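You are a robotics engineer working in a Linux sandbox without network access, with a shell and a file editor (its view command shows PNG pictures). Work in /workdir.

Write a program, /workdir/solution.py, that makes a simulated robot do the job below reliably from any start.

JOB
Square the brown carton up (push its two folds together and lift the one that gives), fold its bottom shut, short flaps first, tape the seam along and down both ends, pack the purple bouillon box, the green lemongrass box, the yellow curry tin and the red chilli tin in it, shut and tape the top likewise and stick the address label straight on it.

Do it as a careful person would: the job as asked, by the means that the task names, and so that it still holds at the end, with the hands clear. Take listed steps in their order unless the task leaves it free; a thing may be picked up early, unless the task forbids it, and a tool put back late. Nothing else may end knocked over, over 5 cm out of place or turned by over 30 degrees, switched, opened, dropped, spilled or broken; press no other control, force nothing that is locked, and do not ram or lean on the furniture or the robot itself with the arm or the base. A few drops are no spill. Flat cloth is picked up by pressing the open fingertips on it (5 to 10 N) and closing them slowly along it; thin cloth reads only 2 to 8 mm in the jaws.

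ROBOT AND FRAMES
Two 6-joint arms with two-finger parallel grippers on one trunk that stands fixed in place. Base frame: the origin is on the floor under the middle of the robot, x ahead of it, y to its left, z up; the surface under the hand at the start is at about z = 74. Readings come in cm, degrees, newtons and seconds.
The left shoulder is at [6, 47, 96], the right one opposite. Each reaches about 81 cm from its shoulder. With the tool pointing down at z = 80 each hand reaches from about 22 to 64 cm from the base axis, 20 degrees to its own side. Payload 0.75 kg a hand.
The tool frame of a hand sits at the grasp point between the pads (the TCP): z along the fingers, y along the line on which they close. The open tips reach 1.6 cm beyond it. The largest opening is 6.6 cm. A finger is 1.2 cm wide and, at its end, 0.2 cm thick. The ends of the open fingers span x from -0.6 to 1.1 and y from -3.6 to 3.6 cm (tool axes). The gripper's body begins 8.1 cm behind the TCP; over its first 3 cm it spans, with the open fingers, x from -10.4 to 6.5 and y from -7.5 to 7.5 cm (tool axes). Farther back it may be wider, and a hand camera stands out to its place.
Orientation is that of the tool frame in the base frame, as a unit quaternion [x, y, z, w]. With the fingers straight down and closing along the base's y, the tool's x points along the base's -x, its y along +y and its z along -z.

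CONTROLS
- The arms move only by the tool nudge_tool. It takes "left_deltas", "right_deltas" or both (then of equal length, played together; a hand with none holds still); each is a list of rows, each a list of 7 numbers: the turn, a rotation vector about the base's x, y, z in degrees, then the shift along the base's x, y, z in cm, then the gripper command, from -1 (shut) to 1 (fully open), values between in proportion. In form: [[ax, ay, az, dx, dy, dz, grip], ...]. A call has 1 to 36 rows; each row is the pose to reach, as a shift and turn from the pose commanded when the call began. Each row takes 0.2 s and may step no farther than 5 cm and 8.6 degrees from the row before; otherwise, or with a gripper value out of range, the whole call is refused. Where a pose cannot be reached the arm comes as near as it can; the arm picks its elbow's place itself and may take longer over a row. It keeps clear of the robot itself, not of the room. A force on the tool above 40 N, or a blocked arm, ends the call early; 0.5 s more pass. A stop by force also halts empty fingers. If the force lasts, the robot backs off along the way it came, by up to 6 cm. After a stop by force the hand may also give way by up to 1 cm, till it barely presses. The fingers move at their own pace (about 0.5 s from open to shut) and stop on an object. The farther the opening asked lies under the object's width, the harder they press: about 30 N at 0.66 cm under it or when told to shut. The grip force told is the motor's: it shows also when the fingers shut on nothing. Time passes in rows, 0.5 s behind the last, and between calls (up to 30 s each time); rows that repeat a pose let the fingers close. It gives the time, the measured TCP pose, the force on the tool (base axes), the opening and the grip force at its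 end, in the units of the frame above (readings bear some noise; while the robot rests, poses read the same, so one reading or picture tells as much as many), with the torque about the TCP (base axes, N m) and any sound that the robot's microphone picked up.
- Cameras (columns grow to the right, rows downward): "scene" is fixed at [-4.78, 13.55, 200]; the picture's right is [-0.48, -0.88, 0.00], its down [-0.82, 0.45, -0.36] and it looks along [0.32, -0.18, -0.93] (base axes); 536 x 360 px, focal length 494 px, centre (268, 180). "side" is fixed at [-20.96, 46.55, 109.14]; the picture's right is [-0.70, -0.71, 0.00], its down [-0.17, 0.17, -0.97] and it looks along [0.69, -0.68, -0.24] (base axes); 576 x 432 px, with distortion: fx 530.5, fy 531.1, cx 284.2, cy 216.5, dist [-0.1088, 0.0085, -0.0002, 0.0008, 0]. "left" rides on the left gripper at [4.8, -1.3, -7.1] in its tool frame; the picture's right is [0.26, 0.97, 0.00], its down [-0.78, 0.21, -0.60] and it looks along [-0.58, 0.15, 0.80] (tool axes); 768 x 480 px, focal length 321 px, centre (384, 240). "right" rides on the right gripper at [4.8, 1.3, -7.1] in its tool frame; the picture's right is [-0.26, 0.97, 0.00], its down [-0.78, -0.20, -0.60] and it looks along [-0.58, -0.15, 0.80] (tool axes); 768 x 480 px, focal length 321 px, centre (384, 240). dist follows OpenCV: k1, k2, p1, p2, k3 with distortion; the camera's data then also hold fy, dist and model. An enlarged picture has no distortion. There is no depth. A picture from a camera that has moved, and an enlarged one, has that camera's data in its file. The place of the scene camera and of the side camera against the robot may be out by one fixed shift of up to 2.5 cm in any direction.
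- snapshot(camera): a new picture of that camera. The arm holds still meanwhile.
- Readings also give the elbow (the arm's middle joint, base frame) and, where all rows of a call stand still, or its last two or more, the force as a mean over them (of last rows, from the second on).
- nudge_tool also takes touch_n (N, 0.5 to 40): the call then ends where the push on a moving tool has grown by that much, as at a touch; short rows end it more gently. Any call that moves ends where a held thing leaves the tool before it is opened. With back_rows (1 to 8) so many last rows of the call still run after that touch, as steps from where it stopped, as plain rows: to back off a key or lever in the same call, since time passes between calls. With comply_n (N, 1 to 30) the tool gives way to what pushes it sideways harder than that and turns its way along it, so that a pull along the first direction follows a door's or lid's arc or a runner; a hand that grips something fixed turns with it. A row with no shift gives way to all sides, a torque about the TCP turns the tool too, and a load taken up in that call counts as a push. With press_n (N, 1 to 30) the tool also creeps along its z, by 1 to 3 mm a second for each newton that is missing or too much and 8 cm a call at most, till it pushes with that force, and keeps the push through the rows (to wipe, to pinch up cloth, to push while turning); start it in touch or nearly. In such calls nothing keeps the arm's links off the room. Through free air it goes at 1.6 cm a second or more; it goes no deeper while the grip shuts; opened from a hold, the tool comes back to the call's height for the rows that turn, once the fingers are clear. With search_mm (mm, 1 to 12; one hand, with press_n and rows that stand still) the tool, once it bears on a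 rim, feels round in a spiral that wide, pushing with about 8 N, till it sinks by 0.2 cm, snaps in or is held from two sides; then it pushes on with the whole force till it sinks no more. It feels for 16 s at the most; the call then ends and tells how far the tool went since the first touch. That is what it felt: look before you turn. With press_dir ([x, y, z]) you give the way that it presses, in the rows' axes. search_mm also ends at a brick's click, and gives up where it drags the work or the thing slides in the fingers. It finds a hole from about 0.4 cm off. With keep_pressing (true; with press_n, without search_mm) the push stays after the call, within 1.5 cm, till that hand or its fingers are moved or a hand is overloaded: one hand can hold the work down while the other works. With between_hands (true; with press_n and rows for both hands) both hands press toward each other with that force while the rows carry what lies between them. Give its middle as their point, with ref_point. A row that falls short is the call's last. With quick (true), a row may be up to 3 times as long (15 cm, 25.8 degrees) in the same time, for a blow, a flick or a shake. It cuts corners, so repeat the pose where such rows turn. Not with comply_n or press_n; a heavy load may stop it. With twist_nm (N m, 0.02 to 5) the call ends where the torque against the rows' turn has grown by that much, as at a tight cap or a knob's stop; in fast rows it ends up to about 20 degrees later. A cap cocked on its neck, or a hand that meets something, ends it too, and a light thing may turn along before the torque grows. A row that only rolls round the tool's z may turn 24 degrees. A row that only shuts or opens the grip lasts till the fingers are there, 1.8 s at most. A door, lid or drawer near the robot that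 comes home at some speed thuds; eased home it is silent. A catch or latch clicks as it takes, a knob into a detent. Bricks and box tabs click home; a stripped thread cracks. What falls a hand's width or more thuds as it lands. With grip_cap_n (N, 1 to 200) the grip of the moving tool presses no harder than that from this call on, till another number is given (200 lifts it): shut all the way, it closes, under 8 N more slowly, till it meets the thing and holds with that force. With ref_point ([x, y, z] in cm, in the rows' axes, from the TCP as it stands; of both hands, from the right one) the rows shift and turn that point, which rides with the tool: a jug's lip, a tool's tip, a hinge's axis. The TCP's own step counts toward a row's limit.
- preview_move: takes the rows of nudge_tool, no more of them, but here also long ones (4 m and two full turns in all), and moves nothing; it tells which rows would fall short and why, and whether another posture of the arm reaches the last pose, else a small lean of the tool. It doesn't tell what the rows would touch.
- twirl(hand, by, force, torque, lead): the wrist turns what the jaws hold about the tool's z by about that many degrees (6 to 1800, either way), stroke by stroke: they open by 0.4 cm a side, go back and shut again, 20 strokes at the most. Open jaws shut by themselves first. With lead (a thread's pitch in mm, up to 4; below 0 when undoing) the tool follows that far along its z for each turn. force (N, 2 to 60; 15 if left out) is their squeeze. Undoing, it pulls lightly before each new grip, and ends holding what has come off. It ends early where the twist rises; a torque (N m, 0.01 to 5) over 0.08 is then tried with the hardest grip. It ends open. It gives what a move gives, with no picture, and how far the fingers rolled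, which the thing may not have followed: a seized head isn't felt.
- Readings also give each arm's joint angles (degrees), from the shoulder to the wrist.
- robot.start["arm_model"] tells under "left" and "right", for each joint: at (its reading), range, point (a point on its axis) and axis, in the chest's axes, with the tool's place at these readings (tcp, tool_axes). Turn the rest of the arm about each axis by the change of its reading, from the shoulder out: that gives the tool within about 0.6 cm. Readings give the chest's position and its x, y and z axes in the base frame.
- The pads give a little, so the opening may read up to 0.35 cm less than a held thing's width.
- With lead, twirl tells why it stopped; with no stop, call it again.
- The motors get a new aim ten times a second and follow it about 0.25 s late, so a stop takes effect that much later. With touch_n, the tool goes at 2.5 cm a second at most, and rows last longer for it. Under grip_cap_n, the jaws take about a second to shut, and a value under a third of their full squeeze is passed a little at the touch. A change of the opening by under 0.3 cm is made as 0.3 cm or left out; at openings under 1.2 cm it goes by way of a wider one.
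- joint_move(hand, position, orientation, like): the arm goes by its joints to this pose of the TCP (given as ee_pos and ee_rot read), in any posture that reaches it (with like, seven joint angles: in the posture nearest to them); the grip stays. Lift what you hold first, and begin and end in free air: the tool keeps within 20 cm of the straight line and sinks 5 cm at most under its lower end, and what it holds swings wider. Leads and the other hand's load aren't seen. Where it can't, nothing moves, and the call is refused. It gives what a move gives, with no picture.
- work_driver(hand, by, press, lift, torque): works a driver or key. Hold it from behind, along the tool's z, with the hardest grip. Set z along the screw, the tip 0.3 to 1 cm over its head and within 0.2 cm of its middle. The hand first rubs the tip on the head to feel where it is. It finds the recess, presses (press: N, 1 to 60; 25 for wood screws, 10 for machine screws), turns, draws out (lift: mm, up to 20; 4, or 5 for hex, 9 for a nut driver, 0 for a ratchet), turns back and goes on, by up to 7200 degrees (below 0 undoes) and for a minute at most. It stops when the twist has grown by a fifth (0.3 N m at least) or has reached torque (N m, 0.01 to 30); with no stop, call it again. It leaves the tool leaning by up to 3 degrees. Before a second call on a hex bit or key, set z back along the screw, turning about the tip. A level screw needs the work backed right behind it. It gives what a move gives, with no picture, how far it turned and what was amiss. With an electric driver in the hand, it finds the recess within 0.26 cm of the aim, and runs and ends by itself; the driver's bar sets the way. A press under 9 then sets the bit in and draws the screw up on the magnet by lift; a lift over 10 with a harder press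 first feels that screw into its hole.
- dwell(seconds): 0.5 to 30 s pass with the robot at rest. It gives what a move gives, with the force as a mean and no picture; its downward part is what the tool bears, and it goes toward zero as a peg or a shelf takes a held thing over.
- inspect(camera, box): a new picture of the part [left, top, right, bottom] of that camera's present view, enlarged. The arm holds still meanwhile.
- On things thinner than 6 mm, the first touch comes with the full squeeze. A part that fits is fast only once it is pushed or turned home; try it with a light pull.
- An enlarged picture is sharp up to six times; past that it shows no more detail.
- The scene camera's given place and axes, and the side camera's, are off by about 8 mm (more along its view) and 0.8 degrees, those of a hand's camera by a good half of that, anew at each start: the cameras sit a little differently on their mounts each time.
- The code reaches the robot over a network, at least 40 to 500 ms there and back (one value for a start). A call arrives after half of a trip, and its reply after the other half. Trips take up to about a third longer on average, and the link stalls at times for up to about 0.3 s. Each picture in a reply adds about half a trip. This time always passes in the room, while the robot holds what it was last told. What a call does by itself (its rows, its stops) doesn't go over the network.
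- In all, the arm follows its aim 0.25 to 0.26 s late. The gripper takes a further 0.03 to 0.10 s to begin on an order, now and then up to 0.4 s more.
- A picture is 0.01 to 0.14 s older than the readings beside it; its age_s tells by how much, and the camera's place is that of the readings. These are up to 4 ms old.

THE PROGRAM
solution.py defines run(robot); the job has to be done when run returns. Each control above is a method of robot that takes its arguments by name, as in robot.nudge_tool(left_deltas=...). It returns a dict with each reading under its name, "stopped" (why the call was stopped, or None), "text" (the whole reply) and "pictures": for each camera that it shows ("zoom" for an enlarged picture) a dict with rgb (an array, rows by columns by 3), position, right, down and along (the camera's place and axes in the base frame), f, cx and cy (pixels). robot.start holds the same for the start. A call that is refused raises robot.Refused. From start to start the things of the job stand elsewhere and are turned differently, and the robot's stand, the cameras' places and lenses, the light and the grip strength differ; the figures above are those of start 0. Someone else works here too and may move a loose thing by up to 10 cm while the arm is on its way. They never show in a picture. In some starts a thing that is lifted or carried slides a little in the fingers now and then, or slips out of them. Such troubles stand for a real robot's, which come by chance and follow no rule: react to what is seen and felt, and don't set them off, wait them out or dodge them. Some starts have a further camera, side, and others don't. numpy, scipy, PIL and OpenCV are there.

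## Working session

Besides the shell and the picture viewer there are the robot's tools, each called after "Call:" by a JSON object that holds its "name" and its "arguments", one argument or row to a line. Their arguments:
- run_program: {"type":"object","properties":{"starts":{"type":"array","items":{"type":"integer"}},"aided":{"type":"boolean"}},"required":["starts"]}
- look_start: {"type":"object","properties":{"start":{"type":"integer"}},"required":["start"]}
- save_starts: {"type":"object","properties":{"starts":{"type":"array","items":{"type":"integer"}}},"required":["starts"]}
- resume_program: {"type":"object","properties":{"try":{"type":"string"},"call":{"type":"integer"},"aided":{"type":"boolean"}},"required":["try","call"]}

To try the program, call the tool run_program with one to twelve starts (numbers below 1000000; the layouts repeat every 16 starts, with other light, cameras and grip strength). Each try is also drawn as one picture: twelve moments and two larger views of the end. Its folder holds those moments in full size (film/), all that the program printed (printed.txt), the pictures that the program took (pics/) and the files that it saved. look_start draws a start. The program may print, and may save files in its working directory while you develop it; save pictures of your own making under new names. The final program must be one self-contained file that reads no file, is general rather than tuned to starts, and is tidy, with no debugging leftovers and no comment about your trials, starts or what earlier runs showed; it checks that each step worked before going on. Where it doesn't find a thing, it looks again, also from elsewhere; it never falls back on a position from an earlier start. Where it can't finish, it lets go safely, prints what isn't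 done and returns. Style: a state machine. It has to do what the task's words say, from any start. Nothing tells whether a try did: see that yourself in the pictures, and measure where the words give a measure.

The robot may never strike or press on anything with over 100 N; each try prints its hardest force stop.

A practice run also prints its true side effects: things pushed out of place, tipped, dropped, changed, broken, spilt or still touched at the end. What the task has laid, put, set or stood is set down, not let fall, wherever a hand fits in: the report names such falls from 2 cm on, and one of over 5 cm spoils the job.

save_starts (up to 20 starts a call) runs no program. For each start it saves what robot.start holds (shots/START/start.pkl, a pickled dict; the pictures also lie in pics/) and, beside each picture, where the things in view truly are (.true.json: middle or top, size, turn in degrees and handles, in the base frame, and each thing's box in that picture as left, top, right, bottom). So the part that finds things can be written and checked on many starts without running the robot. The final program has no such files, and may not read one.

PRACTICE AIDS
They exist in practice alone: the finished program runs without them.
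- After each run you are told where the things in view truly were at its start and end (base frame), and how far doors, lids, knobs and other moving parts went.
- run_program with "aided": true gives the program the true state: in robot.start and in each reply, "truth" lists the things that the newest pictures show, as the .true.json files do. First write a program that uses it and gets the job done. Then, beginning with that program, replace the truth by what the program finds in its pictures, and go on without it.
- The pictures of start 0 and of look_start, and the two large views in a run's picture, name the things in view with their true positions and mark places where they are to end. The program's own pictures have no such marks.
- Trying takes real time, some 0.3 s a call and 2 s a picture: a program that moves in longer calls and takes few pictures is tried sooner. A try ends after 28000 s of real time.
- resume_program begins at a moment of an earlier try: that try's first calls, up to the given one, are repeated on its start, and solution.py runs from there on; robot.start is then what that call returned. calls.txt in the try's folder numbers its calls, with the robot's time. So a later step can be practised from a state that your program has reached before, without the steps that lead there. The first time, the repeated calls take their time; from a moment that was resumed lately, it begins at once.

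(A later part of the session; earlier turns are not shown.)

Call:
{"name": "run_program", "arguments": {
  "starts": [89,80,77,64,65,66,67,68,69,70],
  "aided": true
}}

```text
start 89: the program ran to its end; ended at 654 s after 544 calls; force stops 0; side effects: none; picture: runs/134_start89/film.png
truly, at the start (base frame, cm): brown carton middle [48.3, -12.5, 74.2], turned -102.0 degrees; purple bouillon box middle [27.0, -9.3, 75.6], turned -124.0 degrees; brown carton inside top [43.9, -11.6, 81.8], turned -102.0 degrees; green lemongrass box middle [29.4, 8.9, 75.7], turned 153.0 degrees; yellow curry tin middle [44.8, 7.2, 75.9], turned -115.0 degrees; red chilli tin middle [36.9, 17.5, 75.8], turned 82.0 degrees; address label middle [56.7, 9.0, 81.5], turned -103.0 degrees; brown carton back bottom flap middle [36.5, -25.3, 75.1], turned to 0.0 degrees (shut 90.0, open 0.0); brown carton front bottom flap middle [39.6, -10.6, 74.2], turned to 0.0 degrees (shut 90.0, open 0.0); brown carton left bottom flap middle [40.7, -7.3, 74.8], turned to 0.0 degrees (shut 90.0, open 0.0); brown carton back wall middle [45.2, -27.2, 75.1], turned to 178.0 degrees (shut 90.0, open 0.0); brown carton right bottom flap middle [36.1, -28.8, 74.4], turned to -0.0 degrees (shut 90.0, open 0.0); brown carton left wall middle [49.0, -9.1, 74.8], turned to 2.0 degrees (shut 90.0, open 0.0); brown carton right wall middle [44.4, -30.6, 74.4], turned to 2.0 degrees (shut 90.0, open 0.0); brown carton back top flap middle [53.9, -29.0, 75.1], turned to 0.0 degrees (shut 90.0, open 0.0); brown carton front top flap middle [57.0, -14.3, 74.2], turned to 0.0 degrees (shut 90.0, open 0.0)
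truly, at the end (base frame, cm): brown carton middle [33.0, -19.0, 86.6], turned -39.0 degrees; purple bouillon box middle [28.0, 18.1, 75.6], turned 0.0 degrees; brown carton inside top [37.8, -13.1, 91.1], turned -39.0 degrees; green lemongrass box middle [29.4, 8.9, 75.7], turned 153.0 degrees; yellow curry tin middle [44.8, 7.2, 75.9], turned -115.0 degrees; red chilli tin middle [36.9, 17.5, 75.8], turned 82.0 degrees; address label middle [56.7, 9.0, 81.5], turned -103.0 degrees; wooden leg middle [36.1, -68.2, 78.0], turned -90.0 degrees; wooden leg middle [36.1, -73.8, 78.0], turned -90.0 degrees; wooden leg middle [36.1, -79.4, 78.0], turned -90.0 degrees; thumb nut middle [29.1, -66.3, 74.6], turned -90.0 degrees; thumb nut middle [29.1, -71.9, 74.6], turned -90.0 degrees; wooden leg middle [36.1, -85.0, 78.0], turned -90.0 degrees; thumb nut middle [29.1, -77.5, 74.6], turned -90.0 degrees; green dip pot middle [26.2, 52.2, 75.8], turned -90.0 degrees; snuffer lid middle [27.1, -85.4, 75.1], turned -90.0 degrees
truly, parts that move: brown carton back bottom flap turns from 90 (shut) to 0 (open) degrees: 0 at the start, -27.1 to 90.4 on the way, 53.3 at the end; brown carton front bottom flap turns from 90 (shut) to 0 (open) degrees: 0 at the start, -1.5 to 90.3 on the way, 53.3 at the end; brown carton left bottom flap turns from 90 (shut) to 0 (open) degrees: 0 at the start, 0 to 149.1 on the way, 89.8 at the end; brown carton back wall turns from 90 (shut) to 0 (open) degrees: 178 at the start, 45 to 178 on the way, 92.6 at the end; brown carton right bottom flap turns from 90 (shut) to 0 (open) degrees: -0 at the start, -0.6 to 154.6 on the way, 92.7 at the end; brown carton left wall turns from 90 (shut) to 0 (open) degrees: 2 at the start, 2 to 135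 on the way, 87.4 at the end; brown carton right wall turns from 90 (shut) to 0 (open) degrees: 2 at the start, 2 to 135 on the way, 87.4 at the end; brown carton back top flap turns from 90 (shut) to 0 (open) degrees: 0 at the start, 0 to 1.7 on the way, 0.8 at the end
make_room: the purple bouillon box is not where it was
tape: TEST DROP at the right wall
fetch_gun: did not find the tape gun
fetch_gun: did not find the tape gun
fetch_gun: did not find the tape gun
fetch_gun: did not find the tape gun
fetch_gun: did not find the tape gun
fetch_gun: did not find the tape gun
Not done: tape its bottom, pack the goods, fold its top, tape its top, stick the label on, put the gun back.

start 80: the program ran to its end; ended at 693 s after 570 calls; force stops 0; side effects: none; picture: runs/134_start80/film.png
truly, at the start (base frame, cm): brown carton middle [40.5, -16.9, 74.2], turned -94.0 degrees; purple bouillon box middle [26.2, 4.3, 75.6], turned 63.0 degrees; brown carton inside top [36.1, -16.6, 81.8], turned -94.0 degrees; green lemongrass box middle [30.8, 15.3, 75.7], turned -166.0 degrees; yellow curry tin middle [44.7, 1.9, 75.9], turned -104.0 degrees; red chilli tin middle [35.7, 1.9, 75.8], turned -130.0 degrees; address label middle [54.2, 8.5, 81.5], turned -88.0 degrees; brown carton back wall middle [39.4, -31.9, 75.1], turned to 178.0 degrees (shut 90.0, open 0.0); brown carton left wall middle [40.8, -13.4, 74.8], turned to 2.0 degrees (shut 90.0, open 0.0); brown carton back bottom flap middle [30.5, -31.2, 75.1], turned to 0.0 degrees (shut 90.0, open 0.0); brown carton front bottom flap middle [31.7, -16.2, 74.2], turned to 0.0 degrees (shut 90.0, open 0.0); brown carton left bottom flap middle [32.4, -12.8, 74.8], turned to 0.0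 degrees (shut 90.0, open 0.0); brown carton back top flap middle [48.2, -32.6, 75.1], turned to 0.0 degrees (shut 90.0, open 0.0); brown carton right wall middle [39.1, -35.4, 74.4], turned to 2.0 degrees (shut 90.0, open 0.0); brown carton front top flap middle [49.4, -17.6, 74.2], turned to 0.0 degrees (shut 90.0, open 0.0); brown carton left top flap middle [49.3, -14.1, 74.8], turned to 0.0 degrees (shut 90.0, open 0.0)
truly, at the end (base frame, cm): brown carton middle [34.9, -19.8, 86.6], turned -40.0 degrees; purple bouillon box middle [26.2, 4.3, 75.6], turned 63.0 degrees; brown carton inside top [39.8, -13.9, 91.1], turned -40.0 degrees; green lemongrass box middle [30.8, 15.3, 75.7], turned -166.0 degrees; yellow curry tin middle [43.9, 7.4, 75.9], turned -104.0 degrees; red chilli tin middle [35.7, 4.8, 75.8], turned -130.0 degrees; address label middle [54.2, 8.5, 81.5], turned -88.0 degrees; wooden leg middle [36.1, -68.2, 78.0], turned -90.0 degrees; wooden leg middle [36.1, -73.8, 78.0], turned -90.0 degrees; wooden leg middle [36.1, -79.4, 78.0], turned -90.0 degrees; thumb nut middle [29.1, -66.3, 74.6], turned -90.0 degrees; thumb nut middle [29.1, -71.9, 74.6], turned -90.0 degrees; wooden leg middle [36.1, -85.0, 78.0], turned -90.0 degrees; green dip pot middle [26.2, 52.2, 75.8], turned -90.0 degrees; steel drip dish middle [49.6, -68.5, 75.0], turned -90.0 degrees; broth cup lid middle [33.4, 48.0, 75.4], turned -90.0 degrees
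truly, parts that move: brown carton back wall turns from 90 (shut) to 0 (open) degrees: 178 at the start, 45 to 178 on the way, 92.6 at the end; brown carton left wall turns from 90 (shut) to 0 (open) degrees: 2 at the start, 2 to 135 on the way, 87.4 at the end; brown carton back bottom flap turns from 90 (shut) to 0 (open) degrees: 0 at the start, -28.6 to 90.5 on the way, 53.4 at the end; brown carton front bottom flap turns from 90 (shut) to 0 (open) degrees: 0 at the start, -1.5 to 90.3 on the way, 53.3 at the end; brown carton left bottom flap turns from 90 (shut) to 0 (open) degrees: 0 at the start, 0 to 154.1 on the way, 91 at the end; brown carton back top flap turns from 90 (shut) to 0 (open) degrees: 0 at the start, -0.3 to 1.3 on the way, 0.1 at the end; brown carton right wall turns from 90 (shut) to 0 (open) degrees: 2 at the start, 2 to 135 on the way, 87.4 at the end; brown carton front top flap turns from 90 (shut) to 0 (open) degrees: 0 at the start, -0.3 to 11.6 on the way, 1.5 at the end
tape: TEST DROP at the right wall
fetch_gun: did not find the tape gun
fetch_gun: did not find the tape gun
fetch_gun: did not find the tape gun
fetch_gun: did not find the tape gun
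fetch_gun: did not find the tape gun
fetch_gun: did not find the tape gun
Not done: tape its bottom, pack the goods, fold its top, tape its top, stick the label on, put the gun back.

start 77: the program ran to its end; ended at 545 s after 403 calls; force stops 0; side effects: st leg tipped; st leg tipped; st leg was pushed out of place; st leg was pushed out of place; picture: runs/134_start77/film.png
truly, at the start (base frame, cm): brown carton middle [42.7, -23.6, 74.2], turned -82.0 degrees; purple bouillon box middle [33.8, -0.9, 75.6], turned 157.0 degrees; brown carton inside top [38.3, -24.2, 81.8], turned -82.0 degrees; green lemongrass box middle [32.9, 10.7, 75.7], turned -48.0 degrees; yellow curry tin middle [44.5, -6.1, 75.9], turned -116.0 degrees; red chilli tin middle [52.9, 10.4, 75.8], turned -53.0 degrees; address label middle [61.4, 6.8, 81.5], turned -93.0 degrees; brown carton front bottom flap middle [33.9, -24.9, 74.2], turned to 0.0 degrees (shut 90.0, open 0.0); brown carton left bottom flap middle [33.8, -21.4, 74.8], turned to 0.0 degrees (shut 90.0, open 0.0); brown carton back bottom flap middle [36.1, -39.7, 75.1], turned to 0.0 degrees (shut 90.0, open 0.0); brown carton left wall middle [42.2, -20.1, 74.8], turned to 2.0 degrees (shut 90.0, open 0.0); brown carton back wall middle [44.9, -38.4, 75.1], turned to 178.0 degrees (shut 90.0, open 0.0); brown carton right bottom flap middle [37.0, -43.1, 74.4], turned to -0.0 degrees (shut 90.0, open 0.0); brown carton right wall middle [45.4, -41.9, 74.4], turned to 2.0 degrees (shut 90.0, open 0.0); brown carton left top flap middle [50.6, -18.9, 74.8], turned to 0.0 degrees (shut 90.0, open 0.0); brown carton front top flap middle [51.5, -22.3, 74.2], turned to 0.0 degrees (shut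 90.0, open 0.0)
truly, at the end (base frame, cm): brown carton middle [36.6, -21.3, 86.6], turned -36.0 degrees; purple bouillon box middle [43.5, 7.4, 75.6], turned 76.0 degrees; brown carton inside top [41.2, -15.2, 91.1], turned -36.0 degrees; green lemongrass box middle [32.9, 10.7, 75.7], turned -48.0 degrees; yellow curry tin middle [49.8, 3.2, 75.9], turned -36.0 degrees; red chilli tin middle [52.9, 10.4, 75.8], turned -53.0 degrees; address label middle [61.4, 6.8, 81.5], turned -93.0 degrees; thumb nut middle [33.4, -72.2, 74.6], turned -83.0 degrees; thumb nut middle [34.1, -76.9, 74.6], turned -90.0 degrees; wooden leg middle [41.1, -84.4, 78.0], turned -90.0 degrees; red tape gun middle [51.1, -69.1, 76.7], turned -175.0 degrees; wooden leg middle [43.0, -77.7, 75.0], turned -158.0 degrees; thumb nut middle [34.1, -82.5, 74.6], turned -90.0 degrees; wooden leg middle [39.2, -83.5, 75.0], turned -22.0 degrees; wooden leg middle [41.1, -90.0, 78.0], turned -90.0 degrees; green dip pot middle [31.2, 47.2, 75.8], turned -90.0 degrees
truly, parts that move: brown carton front bottom flap turns from 90 (shut) to 0 (open) degrees: 0 at the start, -0.3 to 90.3 on the way, 90.3 at the end; brown carton left bottom flap turns from 90 (shut) to 0 (open) degrees: 0 at the start, 0 to 149.4 on the way, 90.8 at the end; brown carton back bottom flap turns from 90 (shut) to 0 (open) degrees: 0 at the start, -27.1 to 90.4 on the way, 90.4 at the end; brown carton left wall turns from 90 (shut) to 0 (open) degrees: 2 at the start, 2 to 135 on the way, 87.4 at the end; brown carton back wall turns from 90 (shut) to 0 (open) degrees: 178 at the start, 45 to 178 on the way, 92.6 at the end; brown carton right bottom flap turns from 90 (shut) to 0 (open) degrees: -0 at the start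, -0.4 to 158.6 on the way, 95.9 at the end; brown carton right wall turns from 90 (shut) to 0 (open) degrees: 2 at the start, 2 to 88.7 on the way, 87.4 at the end; brown carton left top flap turns from 90 (shut) to 0 (open) degrees: 0 at the start, 0 to 0 on the way, -0 at the end
return_gun: TEST DROP 1
find_gun: the tape gun is not where it was
find_gun: the tape gun is not where it was
find_gun: the tape gun is not where it was
find_gun: the tape gun is not where it was

start 64: the program ran to its end; ended at 866 s after 604 calls; force stops 0; side effects: none; picture: runs/134_start64/film.png
truly, at the start (base frame, cm): brown carton middle [40.6, -16.9, 74.2], turned -94.0 degrees; purple bouillon box middle [26.2, 4.3, 75.6], turned 63.0 degrees; brown carton inside top [36.1, -16.6, 81.8], turned -94.0 degrees; green lemongrass box middle [30.8, 15.3, 75.7], turned -166.0 degrees; yellow curry tin middle [44.7, 1.9, 75.9], turned -104.0 degrees; red chilli tin middle [35.7, 1.9, 75.8], turned -130.0 degrees; address label middle [54.2, 8.5, 81.5], turned -88.0 degrees; blue toothpick holder middle [26.2, 28.5, 76.9], turned -90.0 degrees; black pepper shaker middle [33.4, 31.5, 76.8], turned -90.0 degrees; brown carton back wall middle [39.4, -31.9, 75.1], turned to 178.0 degrees (shut 90.0, open 0.0); label feeder middle [56.7, 8.6, 77.7], turned -88.0 degrees; brown carton back bottom flap middle [30.5, -31.2, 75.1], turned to 0.0 degrees (shut 90.0, open 0.0); brown carton front bottom flap middle [31.7, -16.2, 74.2], turned to 0.0 degrees (shut 90.0, open 0.0); brown carton left wall middle [40.8, -13.4, 74.8], turned to 2.0 degrees (shut 90.0, open 0.0); brown carton left bottom flap middle [32.4, -12.8, 74.8], turned to 0.0 degrees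 (shut 90.0, open 0.0); brown carton back top flap middle [48.2, -32.5, 75.1], turned to 0.0 degrees (shut 90.0, open 0.0)
truly, at the end (base frame, cm): brown carton middle [34.4, -19.0, 86.6], turned -42.0 degrees; purple bouillon box middle [26.2, 4.3, 75.6], turned 63.0 degrees; brown carton inside top [39.6, -13.3, 91.1], turned -42.0 degrees; green lemongrass box middle [30.8, 15.3, 75.7], turned -166.0 degrees; yellow curry tin middle [44.1, 6.0, 75.9], turned -103.0 degrees; red chilli tin middle [36.2, 4.5, 75.8], turned -130.0 degrees; address label middle [54.2, 8.5, 81.5], turned -88.0 degrees; wooden leg middle [36.1, -68.2, 78.0], turned -90.0 degrees; wooden leg middle [36.1, -73.8, 78.0], turned -90.0 degrees; wooden leg middle [36.1, -79.4, 78.0], turned -90.0 degrees; thumb nut middle [29.1, -66.3, 74.6], turned -90.0 degrees; thumb nut middle [29.1, -71.9, 74.6], turned -90.0 degrees; wooden leg middle [36.1, -85.0, 78.0], turned -90.0 degrees; thumb nut middle [29.1, -77.5, 74.6], turned -90.0 degrees; green dip pot middle [26.2, 52.2, 75.8], turned -90.0 degrees; snuffer lid middle [27.1, -85.4, 75.1], turned -90.0 degrees
truly, parts that move: brown carton back wall turns from 90 (shut) to 0 (open) degrees: 178 at the start, 45 to 178 on the way, 92.6 at the end; brown carton back bottom flap turns from 90 (shut) to 0 (open) degrees: 0 at the start, -28.2 to 90.5 on the way, 53.4 at the end; brown carton front bottom flap turns from 90 (shut) to 0 (open) degrees: 0 at the start, -1.5 to 90.4 on the way, 53.3 at the end; brown carton left wall turns from 90 (shut) to 0 (open) degrees: 2 at the start, 2 to 135 on the way, 87.4 at the end; brown carton left bottom flap turns from 90 (shut) to 0 (open) degrees: 0 at the start, 0 to 152.4 on the way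, 91.3 at the end; brown carton back top flap turns from 90 (shut) to 0 (open) degrees: 0 at the start, -0.9 to 9.3 on the way, 1 at the end; brown carton front top flap turns from 90 (shut) to 0 (open) degrees: 0 at the start, -0.6 to 8.8 on the way, 1.5 at the end; brown carton left top flap turns from 90 (shut) to 0 (open) degrees: 0 at the start, 0 to 0 on the way, 0 at the end
short_flaps: a short flap does not stay down
tape: TEST DROP at the right wall
fetch_gun: did not find the tape gun
fetch_gun: did not find the tape gun
fetch_gun: did not find the tape gun
fetch_gun: did not find the tape gun
fetch_gun: did not find the tape gun
fetch_gun: did not find the tape gun
Not done: tape its bottom, pack the goods, fold its top, tape its top, stick the label on, put the gun back.

start 65: the program ran to its end; ended at 609 s after 360 calls; force stops 1, the hardest at 49 N; side effects: none; picture: runs/134_start65/film.png
truly, at the start (base frame, cm): brown carton middle [32.5, -17.5, 74.2], turned -98.0 degrees; purple bouillon box middle [30.4, 2.6, 75.6], turned 13.0 degrees; brown carton inside top [28.1, -16.9, 81.8], turned -98.0 degrees; green lemongrass box middle [33.7, 12.2, 75.7], turned -3.0 degrees; yellow curry tin middle [43.0, 2.7, 75.9], turned -91.0 degrees; red chilli tin middle [45.0, 14.2, 75.8], turned 139.0 degrees; address label middle [57.8, 9.5, 81.5], turned -85.0 degrees; brown carton back top flap middle [39.3, -33.5, 75.1], turned to 0.0 degrees (shut 90.0, open 0.0); brown carton back wall middle [30.5, -32.3, 75.1], turned to 178.0 degrees (shut 90.0, open 0.0); brown carton front top flap middle [41.3, -18.7, 74.2], turned to 0.0 degrees (shut 90.0, open 0.0); brown carton left top flap middle [41.4, -15.1, 74.8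], turned to 0.0 degrees (shut 90.0, open 0.0); brown carton left wall middle [33.0, -14.0, 74.8], turned to 2.0 degrees (shut 90.0, open 0.0); blue toothpick holder middle [26.2, 28.5, 76.9], turned -90.0 degrees; black pepper shaker middle [33.4, 31.5, 76.8], turned -90.0 degrees; brown carton back bottom flap middle [21.7, -31.1, 75.1], turned to 0.0 degrees (shut 90.0, open 0.0); brown carton front bottom flap middle [23.7, -16.2, 74.2], turned to 0.0 degrees (shut 90.0, open 0.0)
truly, at the end (base frame, cm): brown carton middle [35.8, -20.7, 86.6], turned -36.0 degrees; purple bouillon box middle [30.4, 2.6, 75.6], turned 13.0 degrees; brown carton inside top [40.4, -14.6, 91.1], turned -36.0 degrees; green lemongrass box middle [33.7, 12.2, 75.7], turned -3.0 degrees; yellow curry tin middle [44.3, 4.8, 75.9], turned -92.0 degrees; red chilli tin middle [45.0, 14.2, 75.8], turned 139.0 degrees; address label middle [57.8, 9.5, 81.5], turned -85.0 degrees; wooden leg middle [36.1, -68.2, 78.0], turned -90.0 degrees; wooden leg middle [36.1, -73.8, 78.0], turned -90.0 degrees; wooden leg middle [36.1, -79.4, 78.0], turned -90.0 degrees; thumb nut middle [29.1, -66.3, 74.6], turned -90.0 degrees; thumb nut middle [29.1, -71.9, 74.6], turned -90.0 degrees; wooden leg middle [36.1, -85.0, 78.0], turned -90.0 degrees; thumb nut middle [29.1, -77.5, 74.6], turned -90.0 degrees; green dip pot middle [26.2, 52.2, 75.8], turned -90.0 degrees; steel drip dish middle [49.6, -68.5, 75.0], turned -90.0 degrees
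truly, parts that move: brown carton back top flap turns from 90 (shut) to 0 (open) degrees: 0 at the start, -1.4 to 1.4 on the way, 1 at the end; brown carton back wall turns from 90 (shut) to 0 (open) degrees: 178 at the start, 45 to 178 on the way, 92.6 at the end; brown carton front top flap turns from 90 (shut) to 0 (open) degrees: 0 at the start, -0.9 to 9.4 on the way, 0.6 at the end; brown carton left top flap turns from 90 (shut) to 0 (open) degrees: 0 at the start, 0 to 0 on the way, 0 at the end; brown carton left wall turns from 90 (shut) to 0 (open) degrees: 2 at the start, 2 to 135 on the way, 87.4 at the end; brown carton back bottom flap turns from 90 (shut) to 0 (open) degrees: 0 at the start, -28 to 90.5 on the way, 90.5 at the end; brown carton front bottom flap turns from 90 (shut) to 0 (open) degrees: 0 at the start, -1.3 to 90.4 on the way, 90.3 at the end; brown carton left bottom flap turns from 90 (shut) to 0 (open) degrees: 0 at the start, 0 to 156.1 on the way, 93.1 at the end
calibrate: stopped (left hand): the force on the tool passed its limit at 49 N (the readings are from after the stop); the commanded pose is now the measured one
return_gun: TEST DROP 3

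start 66: the program ran to its end; ended at 460 s after 285 calls; force stops 0; side effects: none; picture: runs/134_start66/film.png
truly, at the start (base frame, cm): brown carton middle [41.9, -12.9, 74.2], turned -96.0 degrees; purple bouillon box middle [27.1, 11.5, 75.6], turned -2.0 degrees; brown carton inside top [37.4, -12.4, 81.8], turned -96.0 degrees; green lemongrass box middle [29.8, 23.0, 75.7], turned 155.0 degrees; yellow curry tin middle [44.5, 10.6, 75.9], turned -79.0 degrees; red chilli tin middle [46.4, 19.6, 75.8], turned -160.0 degrees; address label middle [55.1, 8.5, 81.5], turned -84.0 degrees; brown carton left bottom flap middle [33.8, -8.4, 74.8], turned to 0.0 degrees (shut 90.0, open 0.0); brown carton front bottom flap middle [33.0, -11.9, 74.2], turned to 0.0 degrees (shut 90.0, open 0.0); brown carton left wall middle [42.3, -9.4, 74.8], turned to 2.0 degrees (shut 90.0, open 0.0); black pepper shaker middle [33.4, 36.5, 76.8], turned -90.0 degrees; blue toothpick holder middle [26.2, 33.5, 76.9], turned -90.0 degrees; brown carton back bottom flap middle [31.4, -26.8, 75.1], turned to 0.0 degrees (shut 90.0, open 0.0); brown carton left top flap middle [50.7, -10.3, 74.8], turned to 0.0 degrees (shut 90.0, open 0.0); label feeder middle [57.6, 8.7, 77.7], turned -84.0 degrees; brown carton front top flap middle [50.7, -13.8, 74.2], turned to 0.0 degrees (shut 90.0, open 0.0)
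truly, at the end (base frame, cm): brown carton middle [35.6, -20.2, 86.6], turned -37.0 degrees; purple bouillon box middle [27.1, 11.5, 75.6], turned -2.0 degrees; brown carton inside top [40.2, -14.1, 91.1], turned -37.0 degrees; green lemongrass box middle [29.8, 23.0, 75.7], turned 155.0 degrees; yellow curry tin middle [44.5, 10.6, 75.9], turned -79.0 degrees; red chilli tin middle [46.4, 19.6, 75.8], turned -160.0 degrees; address label middle [55.1, 8.5, 81.5], turned -84.0 degrees; wooden leg middle [36.1, -68.8, 78.0], turned -90.0 degrees; wooden leg middle [36.1, -63.2, 78.0], turned -90.0 degrees; wooden leg middle [36.1, -80.0, 78.0], turned -90.0 degrees; thumb nut middle [29.1, -66.9, 74.6], turned -90.0 degrees; thumb nut middle [29.1, -72.5, 74.6], turned -90.0 degrees; thumb nut middle [29.1, -61.3, 74.6], turned -90.0 degrees; green dip pot middle [26.2, 57.2, 75.8], turned -90.0 degrees; snuffer lid middle [27.1, -80.4, 75.1], turned -90.0 degrees; broth cup lid middle [33.4, 53.0, 75.4], turned -90.0 degrees
truly, parts that move: brown carton left bottom flap turns from 90 (shut) to 0 (open) degrees: 0 at the start, 0 to 158.7 on the way, 94.4 at the end; brown carton front bottom flap turns from 90 (shut) to 0 (open) degrees: 0 at the start, -1.4 to 90.4 on the way, 90.4 at the end; brown carton left wall turns from 90 (shut) to 0 (open) degrees: 2 at the start, 2 to 135 on the way, 87.4 at the end; brown carton back bottom flap turns from 90 (shut) to 0 (open) degrees: 0 at the start, -29.8 to 90.5 on the way, 90.4 at the end; brown carton left top flap turns from 90 (shut) to 0 (open) degrees: 0 at the start, 0 to 0 on the way, -0 at the end; brown carton front top flap turns from 90 (shut) to 0 (open) degrees: 0 at the start, 0 to 10.7 on the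 way, 0.5 at the end; brown carton back wall turns from 90 (shut) to 0 (open) degrees: 178 at the start, 45 to 178 on the way, 92.6 at the end; brown carton right bottom flap turns from 90 (shut) to 0 (open) degrees: -0 at the start, -0.5 to 156.8 on the way, 95.1 at the end
return_gun: TEST DROP 0

start 67: the program ran to its end; ended at 499 s after 355 calls; force stops 0; side effects: none; picture: runs/134_start67/film.png
truly, at the start (base frame, cm): brown carton middle [37.2, -6.5, 74.2], turned -88.0 degrees; purple bouillon box middle [46.4, 21.8, 75.6], turned 165.0 degrees; brown carton inside top [32.8, -6.7, 81.8], turned -88.0 degrees; green lemongrass box middle [31.7, 21.8, 75.7], turned -159.0 degrees; yellow curry tin middle [35.4, 10.9, 75.9], turned 41.0 degrees; red chilli tin middle [56.0, -1.8, 75.8], turned 156.0 degrees; address label middle [58.0, 18.8, 81.5], turned -80.0 degrees; brown carton left wall middle [37.1, -3.0, 74.8], turned to 2.0 degrees (shut 90.0, open 0.0); brown carton left bottom flap middle [28.6, -3.3, 74.8], turned to 0.0 degrees (shut 90.0, open 0.0); brown carton front bottom flap middle [28.3, -6.8, 74.2], turned to 0.0 degrees (shut 90.0, open 0.0); brown carton back wall middle [37.7, -21.5, 75.1], turned to 178.0 degrees (shut 90.0, open 0.0); brown carton back bottom flap middle [28.8, -21.8, 75.1], turned to 0.0 degrees (shut 90.0, open 0.0); brown carton left top flap middle [45.6, -2.8, 74.8], turned to 0.0 degrees (shut 90.0, open 0.0); brown carton front top flap middle [46.1, -6.3, 74.2], turned to 0.0 degrees (shut 90.0, open 0.0); brown carton back top flap middle [46.6, -21.2, 75.1], turned to 0.0 degrees (shut 90.0, open 0.0); blue toothpick holder middle [26.2, 38.5, 76.9], turned -90.0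 degrees
truly, at the end (base frame, cm): brown carton middle [34.6, -19.2, 86.6], turned -37.0 degrees; purple bouillon box middle [46.4, 21.8, 75.6], turned 165.0 degrees; brown carton inside top [39.3, -13.1, 91.1], turned -37.0 degrees; green lemongrass box middle [31.7, 21.8, 75.7], turned -159.0 degrees; yellow curry tin middle [35.4, 10.9, 75.9], turned 41.0 degrees; red chilli tin middle [44.7, 10.5, 75.8], turned -164.0 degrees; address label middle [58.0, 18.8, 81.5], turned -80.0 degrees; wooden leg middle [36.1, -69.4, 78.0], turned -90.0 degrees; wooden leg middle [36.1, -63.8, 78.0], turned -90.0 degrees; wooden leg middle [36.1, -75.0, 78.0], turned -90.0 degrees; wooden leg middle [36.1, -58.2, 78.0], turned -90.0 degrees; green dip pot middle [26.2, 62.2, 75.8], turned -90.0 degrees; thumb nut middle [29.1, -67.5, 74.6], turned -90.0 degrees; thumb nut middle [29.1, -61.9, 74.6], turned -90.0 degrees; snuffer lid middle [27.1, -75.4, 75.1], turned -90.0 degrees; broth cup lid middle [33.4, 58.0, 75.4], turned -90.0 degrees
truly, parts that move: brown carton left wall turns from 90 (shut) to 0 (open) degrees: 2 at the start, 2 to 135 on the way, 87.4 at the end; brown carton left bottom flap turns from 90 (shut) to 0 (open) degrees: 0 at the start, 0 to 154.5 on the way, 91.6 at the end; brown carton front bottom flap turns from 90 (shut) to 0 (open) degrees: 0 at the start, -1.4 to 90.4 on the way, 90.3 at the end; brown carton back wall turns from 90 (shut) to 0 (open) degrees: 178 at the start, 45 to 178 on the way, 92.6 at the end; brown carton back bottom flap turns from 90 (shut) to 0 (open) degrees: 0 at the start, -31.1 to 90.5 on the way, 90.4 at the end; brown carton left top flap turns from 90 (shut) to 0 (open) degrees: 0 at the start, 0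 to 0.1 on the way, 0.1 at the end; brown carton front top flap turns from 90 (shut) to 0 (open) degrees: 0 at the start, 0 to 10.2 on the way, 0.3 at the end; brown carton back top flap turns from 90 (shut) to 0 (open) degrees: 0 at the start, -2.3 to 1.8 on the way, 1.1 at the end
tape: TEST DROP at the right wall

start 68: the program ran to its end; ended at 413 s after 318 calls; force stops 0; side effects: none; picture: runs/134_start68/film.png
truly, at the start (base frame, cm): brown carton middle [38.2, -7.2, 74.2], turned -80.0 degrees; purple bouillon box middle [37.1, 15.9, 75.6], turned -93.0 degrees; brown carton inside top [33.8, -8.0, 81.8], turned -80.0 degrees; green lemongrass box middle [35.2, 26.6, 75.7], turned -9.0 degrees; yellow curry tin middle [47.3, 11.6, 75.9], turned 154.0 degrees; red chilli tin middle [47.1, 21.9, 75.8], turned 43.0 degrees; address label middle [57.5, 16.6, 81.5], turned -80.0 degrees; brown carton left wall middle [37.5, -3.8, 74.8], turned to 2.0 degrees (shut 90.0, open 0.0); brown carton left bottom flap middle [29.2, -5.3, 74.8], turned to 0.0 degrees (shut 90.0, open 0.0); brown carton front bottom flap middle [29.4, -8.8, 74.2], turned to 0.0 degrees (shut 90.0, open 0.0); blue toothpick holder middle [31.2, 38.5, 76.9], turned -90.0 degrees; brown carton left top flap middle [45.9, -2.3, 74.8], turned to 0.0 degrees (shut 90.0, open 0.0); brown carton back bottom flap middle [32.1, -23.6, 75.1], turned to 0.0 degrees (shut 90.0, open 0.0); label feeder middle [60.1, 17.0, 77.7], turned -80.0 degrees; brown carton front top flap middle [46.9, -5.7, 74.2], turned to 0.0 degrees (shut 90.0, open 0.0); black pepper shaker middle [38.4, 41.5, 76.8], turned -90.0 degrees
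truly, at the end (base frame, cm): brown carton middle [36.4, -19.7, 86.6], turned -40.0 degrees; purple bouillon box middle [37.1, 15.9, 75.6], turned -93.0 degrees; brown carton inside top [41.3, -13.8, 91.1], turned -40.0 degrees; green lemongrass box middle [35.2, 26.6, 75.7], turned -9.0 degrees; yellow curry tin middle [47.3, 11.6, 75.9], turned 154.0 degrees; red chilli tin middle [47.1, 21.9, 75.8], turned 43.0 degrees; address label middle [57.5, 16.6, 81.5], turned -80.0 degrees; wooden leg middle [41.1, -69.4, 78.0], turned -90.0 degrees; wooden leg middle [41.1, -63.8, 78.0], turned -90.0 degrees; wooden leg middle [41.1, -75.0, 78.0], turned -90.0 degrees; green dip pot middle [31.2, 62.2, 75.8], turned -90.0 degrees; wooden leg middle [41.1, -58.2, 78.0], turned -90.0 degrees; thumb nut middle [34.1, -67.5, 74.6], turned -90.0 degrees; snuffer lid middle [32.1, -75.4, 75.1], turned -90.0 degrees; thumb nut middle [34.1, -61.9, 74.6], turned -90.0 degrees; broth cup lid middle [38.4, 58.0, 75.4], turned -90.0 degrees
truly, parts that move: brown carton left wall turns from 90 (shut) to 0 (open) degrees: 2 at the start, 2 to 135 on the way, 87.4 at the end; brown carton left bottom flap turns from 90 (shut) to 0 (open) degrees: 0 at the start, 0 to 155.2 on the way, 92.1 at the end; brown carton front bottom flap turns from 90 (shut) to 0 (open) degrees: 0 at the start, -1.2 to 90.4 on the way, 90.3 at the end; brown carton left top flap turns from 90 (shut) to 0 (open) degrees: 0 at the start, 0 to 0 on the way, -0 at the end; brown carton back bottom flap turns from 90 (shut) to 0 (open) degrees: 0 at the start, -29.4 to 90.5 on the way, 90.4 at the end; brown carton front top flap turns from 90 (shut) to 0 (open) degrees: 0 at the start, 0 to 8.5 on the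 way, 0.2 at the end; brown carton back wall turns from 90 (shut) to 0 (open) degrees: 178 at the start, 45 to 178 on the way, 92.6 at the end; brown carton back top flap turns from 90 (shut) to 0 (open) degrees: 0 at the start, -0.9 to 1.5 on the way, 1.5 at the end
return_gun: TEST DROP 0
find_gun: no way to get at the fallen gun
find_gun: no way to get at the fallen gun
find_gun: no way to get at the fallen gun
find_gun: no way to get at the fallen gun

start 69: the program ran to its end; ended at 536 s after 351 calls; force stops 0; side effects: none; picture: runs/134_start69/film.png
truly, at the start (base frame, cm): brown carton middle [37.3, -12.5, 74.2], turned -80.0 degrees; purple bouillon box middle [39.0, 12.4, 75.6], turned 7.0 degrees; brown carton inside top [32.9, -13.3, 81.8], turned -80.0 degrees; green lemongrass box middle [26.5, 11.8, 75.7], turned 120.0 degrees; yellow curry tin middle [43.1, 4.2, 75.9], turned -90.0 degrees; red chilli tin middle [56.9, -12.1, 75.8], turned -135.0 degrees; address label middle [57.0, 12.3, 81.5], turned -114.0 degrees; brown carton left bottom flap middle [28.3, -10.5, 74.8], turned to 0.0 degrees (shut 90.0, open 0.0); blue toothpick holder middle [26.2, 28.5, 76.9], turned -90.0 degrees; brown carton front bottom flap middle [28.5, -14.1, 74.2], turned to 0.0 degrees (shut 90.0, open 0.0); brown carton left wall middle [36.7, -9.1, 74.8], turned to 2.0 degrees (shut 90.0, open 0.0); black pepper shaker middle [33.4, 31.5, 76.8], turned -90.0 degrees; brown carton back bottom flap middle [31.2, -28.8, 75.1], turned to 0.0 degrees (shut 90.0, open 0.0); brown carton back wall middle [39.9, -27.3, 75.1], turned to 178.0 degrees (shut 90.0, open 0.0); brown carton left top flap middle [45.0, -7.6, 74.8], turned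 to 0.0 degrees (shut 90.0, open 0.0); brown carton front top flap middle [46.0, -11.0, 74.2], turned to 0.0 degrees (shut 90.0, open 0.0)
truly, at the end (base frame, cm): brown carton middle [34.3, -18.7, 86.6], turned -39.0 degrees; purple bouillon box middle [39.0, 12.4, 75.6], turned 7.0 degrees; brown carton inside top [39.1, -12.7, 91.1], turned -39.0 degrees; green lemongrass box middle [26.5, 11.8, 75.7], turned 120.0 degrees; yellow curry tin middle [43.1, 4.2, 75.9], turned -90.0 degrees; red chilli tin middle [36.5, 3.3, 75.8], turned -135.0 degrees; address label middle [57.0, 12.3, 81.5], turned -114.0 degrees; wooden leg middle [36.1, -68.2, 78.0], turned -90.0 degrees; wooden leg middle [36.1, -73.8, 78.0], turned -90.0 degrees; wooden leg middle [36.1, -79.4, 78.0], turned -90.0 degrees; thumb nut middle [29.1, -66.3, 74.6], turned -90.0 degrees; thumb nut middle [29.1, -71.9, 74.6], turned -90.0 degrees; wooden leg middle [36.1, -85.0, 78.0], turned -90.0 degrees; thumb nut middle [29.1, -77.5, 74.6], turned -90.0 degrees; steel drip dish middle [49.6, -68.5, 75.0], turned -90.0 degrees; snuffer lid middle [27.1, -85.4, 75.1], turned -90.0 degrees
truly, parts that move: brown carton left bottom flap turns from 90 (shut) to 0 (open) degrees: 0 at the start, 0 to 156.7 on the way, 92.9 at the end; brown carton front bottom flap turns from 90 (shut) to 0 (open) degrees: 0 at the start, -0.7 to 90.4 on the way, 90.3 at the end; brown carton left wall turns from 90 (shut) to 0 (open) degrees: 2 at the start, 2 to 135 on the way, 87.4 at the end; brown carton back bottom flap turns from 90 (shut) to 0 (open) degrees: 0 at the start, -33.4 to 90.5 on the way, 90.5 at the end; brown carton back wall turns from 90 (shut) to 0 (open) degrees: 178 at the start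, 45 to 178 on the way, 92.6 at the end; brown carton left top flap turns from 90 (shut) to 0 (open) degrees: 0 at the start, 0 to 0.1 on the way, 0.1 at the end; brown carton front top flap turns from 90 (shut) to 0 (open) degrees: 0 at the start, 0 to 10.7 on the way, 0.3 at the end; brown carton back top flap turns from 90 (shut) to 0 (open) degrees: 0 at the start, -2.3 to 1.3 on the way, 1.1 at the end
tape: TEST DROP at the right wall

start 70: the program ran to its end; ended at 725 s after 513 calls; force stops 0; side effects: none; picture: runs/134_start70/film.png
truly, at the start (base frame, cm): purple bouillon box middle [31.8, 18.1, 75.6], turned 37.0 degrees; brown carton inside top [33.2, -4.1, 81.8], turned -102.0 degrees; green lemongrass box middle [44.8, 26.2, 75.7], turned -152.0 degrees; yellow curry tin middle [45.3, 13.7, 75.9], turned 52.0 degrees; red chilli tin middle [55.3, 8.2, 75.8], turned 130.0 degrees; address label middle [60.6, 20.3, 81.5], turned -89.0 degrees; label feeder middle [63.2, 20.3, 77.7], turned -89.0 degrees; black pepper shaker middle [33.4, 41.5, 76.8], turned -90.0 degrees; brown carton back wall middle [34.4, -19.7, 75.1], turned to 178.0 degrees (shut 90.0, open 0.0); brown carton back bottom flap middle [25.7, -17.9, 75.1], turned to 0.0 degrees (shut 90.0, open 0.0); brown carton right wall middle [33.7, -23.2, 74.4], turned to 2.0 degrees (shut 90.0, open 0.0); brown carton front bottom flap middle [28.8, -3.2, 74.2], turned to 0.0 degrees (shut 90.0, open 0.0); brown carton left wall middle [38.2, -1.6, 74.8], turned to 2.0 degrees (shut 90.0, open 0.0); brown carton right bottom flap middle [25.4, -21.4, 74.4], turned to -0.0 degrees (shut 90.0, open 0.0); brown carton left bottom flap middle [29.9, 0.1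, 74.8], turned to 0.0 degrees (shut 90.0, open 0.0); brown carton back top flap middle [43.1, -21.5, 75.1], turned to 0.0 degrees (shut 90.0, open 0.0)
truly, at the end (base frame, cm): brown carton middle [31.6, -18.9, 86.6], turned -43.0 degrees; purple bouillon box middle [31.8, 18.1, 75.6], turned 37.0 degrees; brown carton inside top [36.8, -13.2, 91.1], turned -43.0 degrees; green lemongrass box middle [44.8, 26.2, 75.7], turned -152.0 degrees; yellow curry tin middle [45.3, 13.7, 75.9], turned 52.0 degrees; red chilli tin middle [55.5, 8.9, 75.8], turned 137.0 degrees; address label middle [60.6, 20.3, 81.5], turned -89.0 degrees; wooden leg middle [36.1, -69.4, 78.0], turned -90.0 degrees; wooden leg middle [36.1, -63.8, 78.0], turned -90.0 degrees; wooden leg middle [36.1, -75.0, 78.0], turned -90.0 degrees; wooden leg middle [36.1, -58.2, 78.0], turned -90.0 degrees; thumb nut middle [29.1, -67.5, 74.6], turned -90.0 degrees; green dip pot middle [26.2, 62.2, 75.8], turned -90.0 degrees; thumb nut middle [29.1, -61.9, 74.6], turned -90.0 degrees; snuffer lid middle [27.1, -75.4, 75.1], turned -90.0 degrees; broth cup lid middle [33.4, 58.0, 75.4], turned -90.0 degrees
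truly, parts that move: brown carton back wall turns from 90 (shut) to 0 (open) degrees: 178 at the start, 45 to 178 on the way, 92.5 at the end; brown carton back bottom flap turns from 90 (shut) to 0 (open) degrees: 0 at the start, -26 to 90.5 on the way, 53.4 at the end; brown carton right wall turns from 90 (shut) to 0 (open) degrees: 2 at the start, 2 to 89.9 on the way, 87.5 at the end; brown carton front bottom flap turns from 90 (shut) to 0 (open) degrees: 0 at the start, -0.5 to 90.4 on the way, 53.3 at the end; brown carton left wall turns from 90 (shut) to 0 (open) degrees: 2 at the start, 2 to 135 on the way, 87.5 at the end; brown carton right bottom flap turns from 90 (shut) to 0 (open) degrees: -0 at the start, -0 to 158.5 on the way, 95.8 at the end; brown carton left bottom flap turns from 90 (shut) to 0 (open) degrees: 0 at the start, 0 to 156.1 on the way, 92.7 at the end; brown carton back top flap turns from 90 (shut) to 0 (open) degrees: 0 at the start, 0 to 1.5 on the way, 0.8 at the end
tape: TEST DROP at the right wall
fetch_gun: did not find the tape gun
fetch_gun: did not find the tape gun
fetch_gun: did not find the tape gun
fetch_gun: did not find the tape gun
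fetch_gun: did not find the tape gun
fetch_gun: did not find the tape gun
Not done: tape its bottom, pack the goods, fold its top, tape its top, stick the label on, put the gun back.
```

```bash
cd /workdir && python3 - <<'EOF'
from PIL import Image, ImageDraw
import glob
m=Image.new('RGB',(1260,630))
for i,s in enumerate((89,80,64,70,68,77)):
    fs=sorted(glob.glob(f'runs/134_start{s}/pics/*_scene.png')); a=Image.open(fs[-1]).convert('RGB').crop((150,0,510,270)).resize((420,315),Image.LANCZOS)
    ImageDraw.Draw(a).text((4,4),str(s),fill=(255,255,0)); m.paste(a,(420*(i%3),315*(i//3)))
m.save('tmp/m.png')
EOF
grep -B6 -A3 'STOP' runs/134_start65/log.txt | head -14 | cut -c1-230; for s in 89 80 64 70; do echo $s; grep -A22 'TEST DROP' runs/134_start$s/log.txt | grep 'fit' | cut -c1-100| head -4; done
```

```text
29 42s calibrate:1370 snaps left
    fit 029_009 card share 0.98 n 276
30 44s calibrate:1368 joint L0 tip[36.7 -16.9 91.1] q[56 50 53 48 40 147]
31 46s calibrate:1369 dwell
32 46s calibrate:1370 snaps left
    fit 032_010 card share 1.00 n 291
33 48s park:1063<calibrate:1371 joint L0 tip[44.6 -12.6 100.9] q[51 41 54 40 36 135] STOP stopped (left hand): the force on the tool passed its limit at 49 N (the readings are from after the stop); the commanded pose is now the me
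    calibrate:1371 park:1063 travel:370 <genexpr>:370 <genexpr>:370 swing:365
34 48s inspe scene
35 48s snaps left
89
    fit 260_061 red share 0.30 n 37 x[69.2 -38.8 83.2] sd 0.11 | tin [36.9, 17.5, 75.8] 82.0 t0
    fit 261_062 red share 0.32 n 21 x[69.6 -39.8 92.2] sd 0.21 | tin [36.9, 17.5, 75.8] 82.0 t0
    fit 263_063 red share 0.26 n 31 x[69.2 -38.9 83.3] sd 0.12 | tin [36.9, 17.5, 75.8] 82.0 t0
    fit 264_064 red share 0.33 n 22 x[69.6 -39.9 92. ] sd 0.21 | tin [36.9, 17.5, 75.8] 82.0 t0
80
    fit 286_069 red share 0.41 n 54 x[67.9 -38.3 -44.1] sd 0.24 | tin [35.7, 4.8, 75.8] -130.0 t0
    fit 287_070 red share 0.18 n 12 x[65.3 -40.8 175. ] sd 0.25 | tin [35.7, 4.8, 75.8] -130.0 t0
    fit 289_071 red share 0.41 n 54 x[67.9 -38.3 -44. ] sd 0.24 | tin [35.7, 4.8, 75.8] -130.0 t0
    fit 290_072 red share 0.25 n 16 x[65.6 -39.2 168.9] sd 0.20 | tin [35.7, 4.8, 75.8] -130.0 t0
64
    fit 347_076 red share 0.24 n 15 x[84. -58.7 -37.3] sd 1.05 | tin [36.2, 4.5, 75.8] -130.0 t0
    fit 349_077 red share 0.27 n 17 x[84. -58.6 -36.8] sd 1.04 | tin [36.2, 4.5, 75.8] -130.0 t0
    fit 351_078 red share 0.26 n 21 x[62. -44.2 159.9] sd 0.41 | tin [36.2, 4.5, 75.8] -130.0 t0
    fit 351_079 red share 0.26 n 18 x[77.4 -53.9 -35.1] sd 1.01 | tin [36.2, 4.5, 75.8] -130.0 t0
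70
    fit 230_056 red share 0.22 n 31 x[69.8 -42.5 75.7] sd 0.13 | tin [55.5, 8.9, 75.8] 137.0 t0
    fit 231_057 red share 0.49 n 37 x[71.3 -42.2 82.4] sd 0.16 | tin [55.5, 8.9, 75.8] 137.0 t0
    fit 233_058 red share 0.19 n 27 x[69.7 -42.4 76.2] sd 0.14 | tin [55.5, 8.9, 75.8] 137.0 t0
    fit 234_059 red share 0.50 n 38 x[71.3 -42.2 82.3] sd 0.16 | tin [55.5, 8.9, 75.8] 137.0 t0
```

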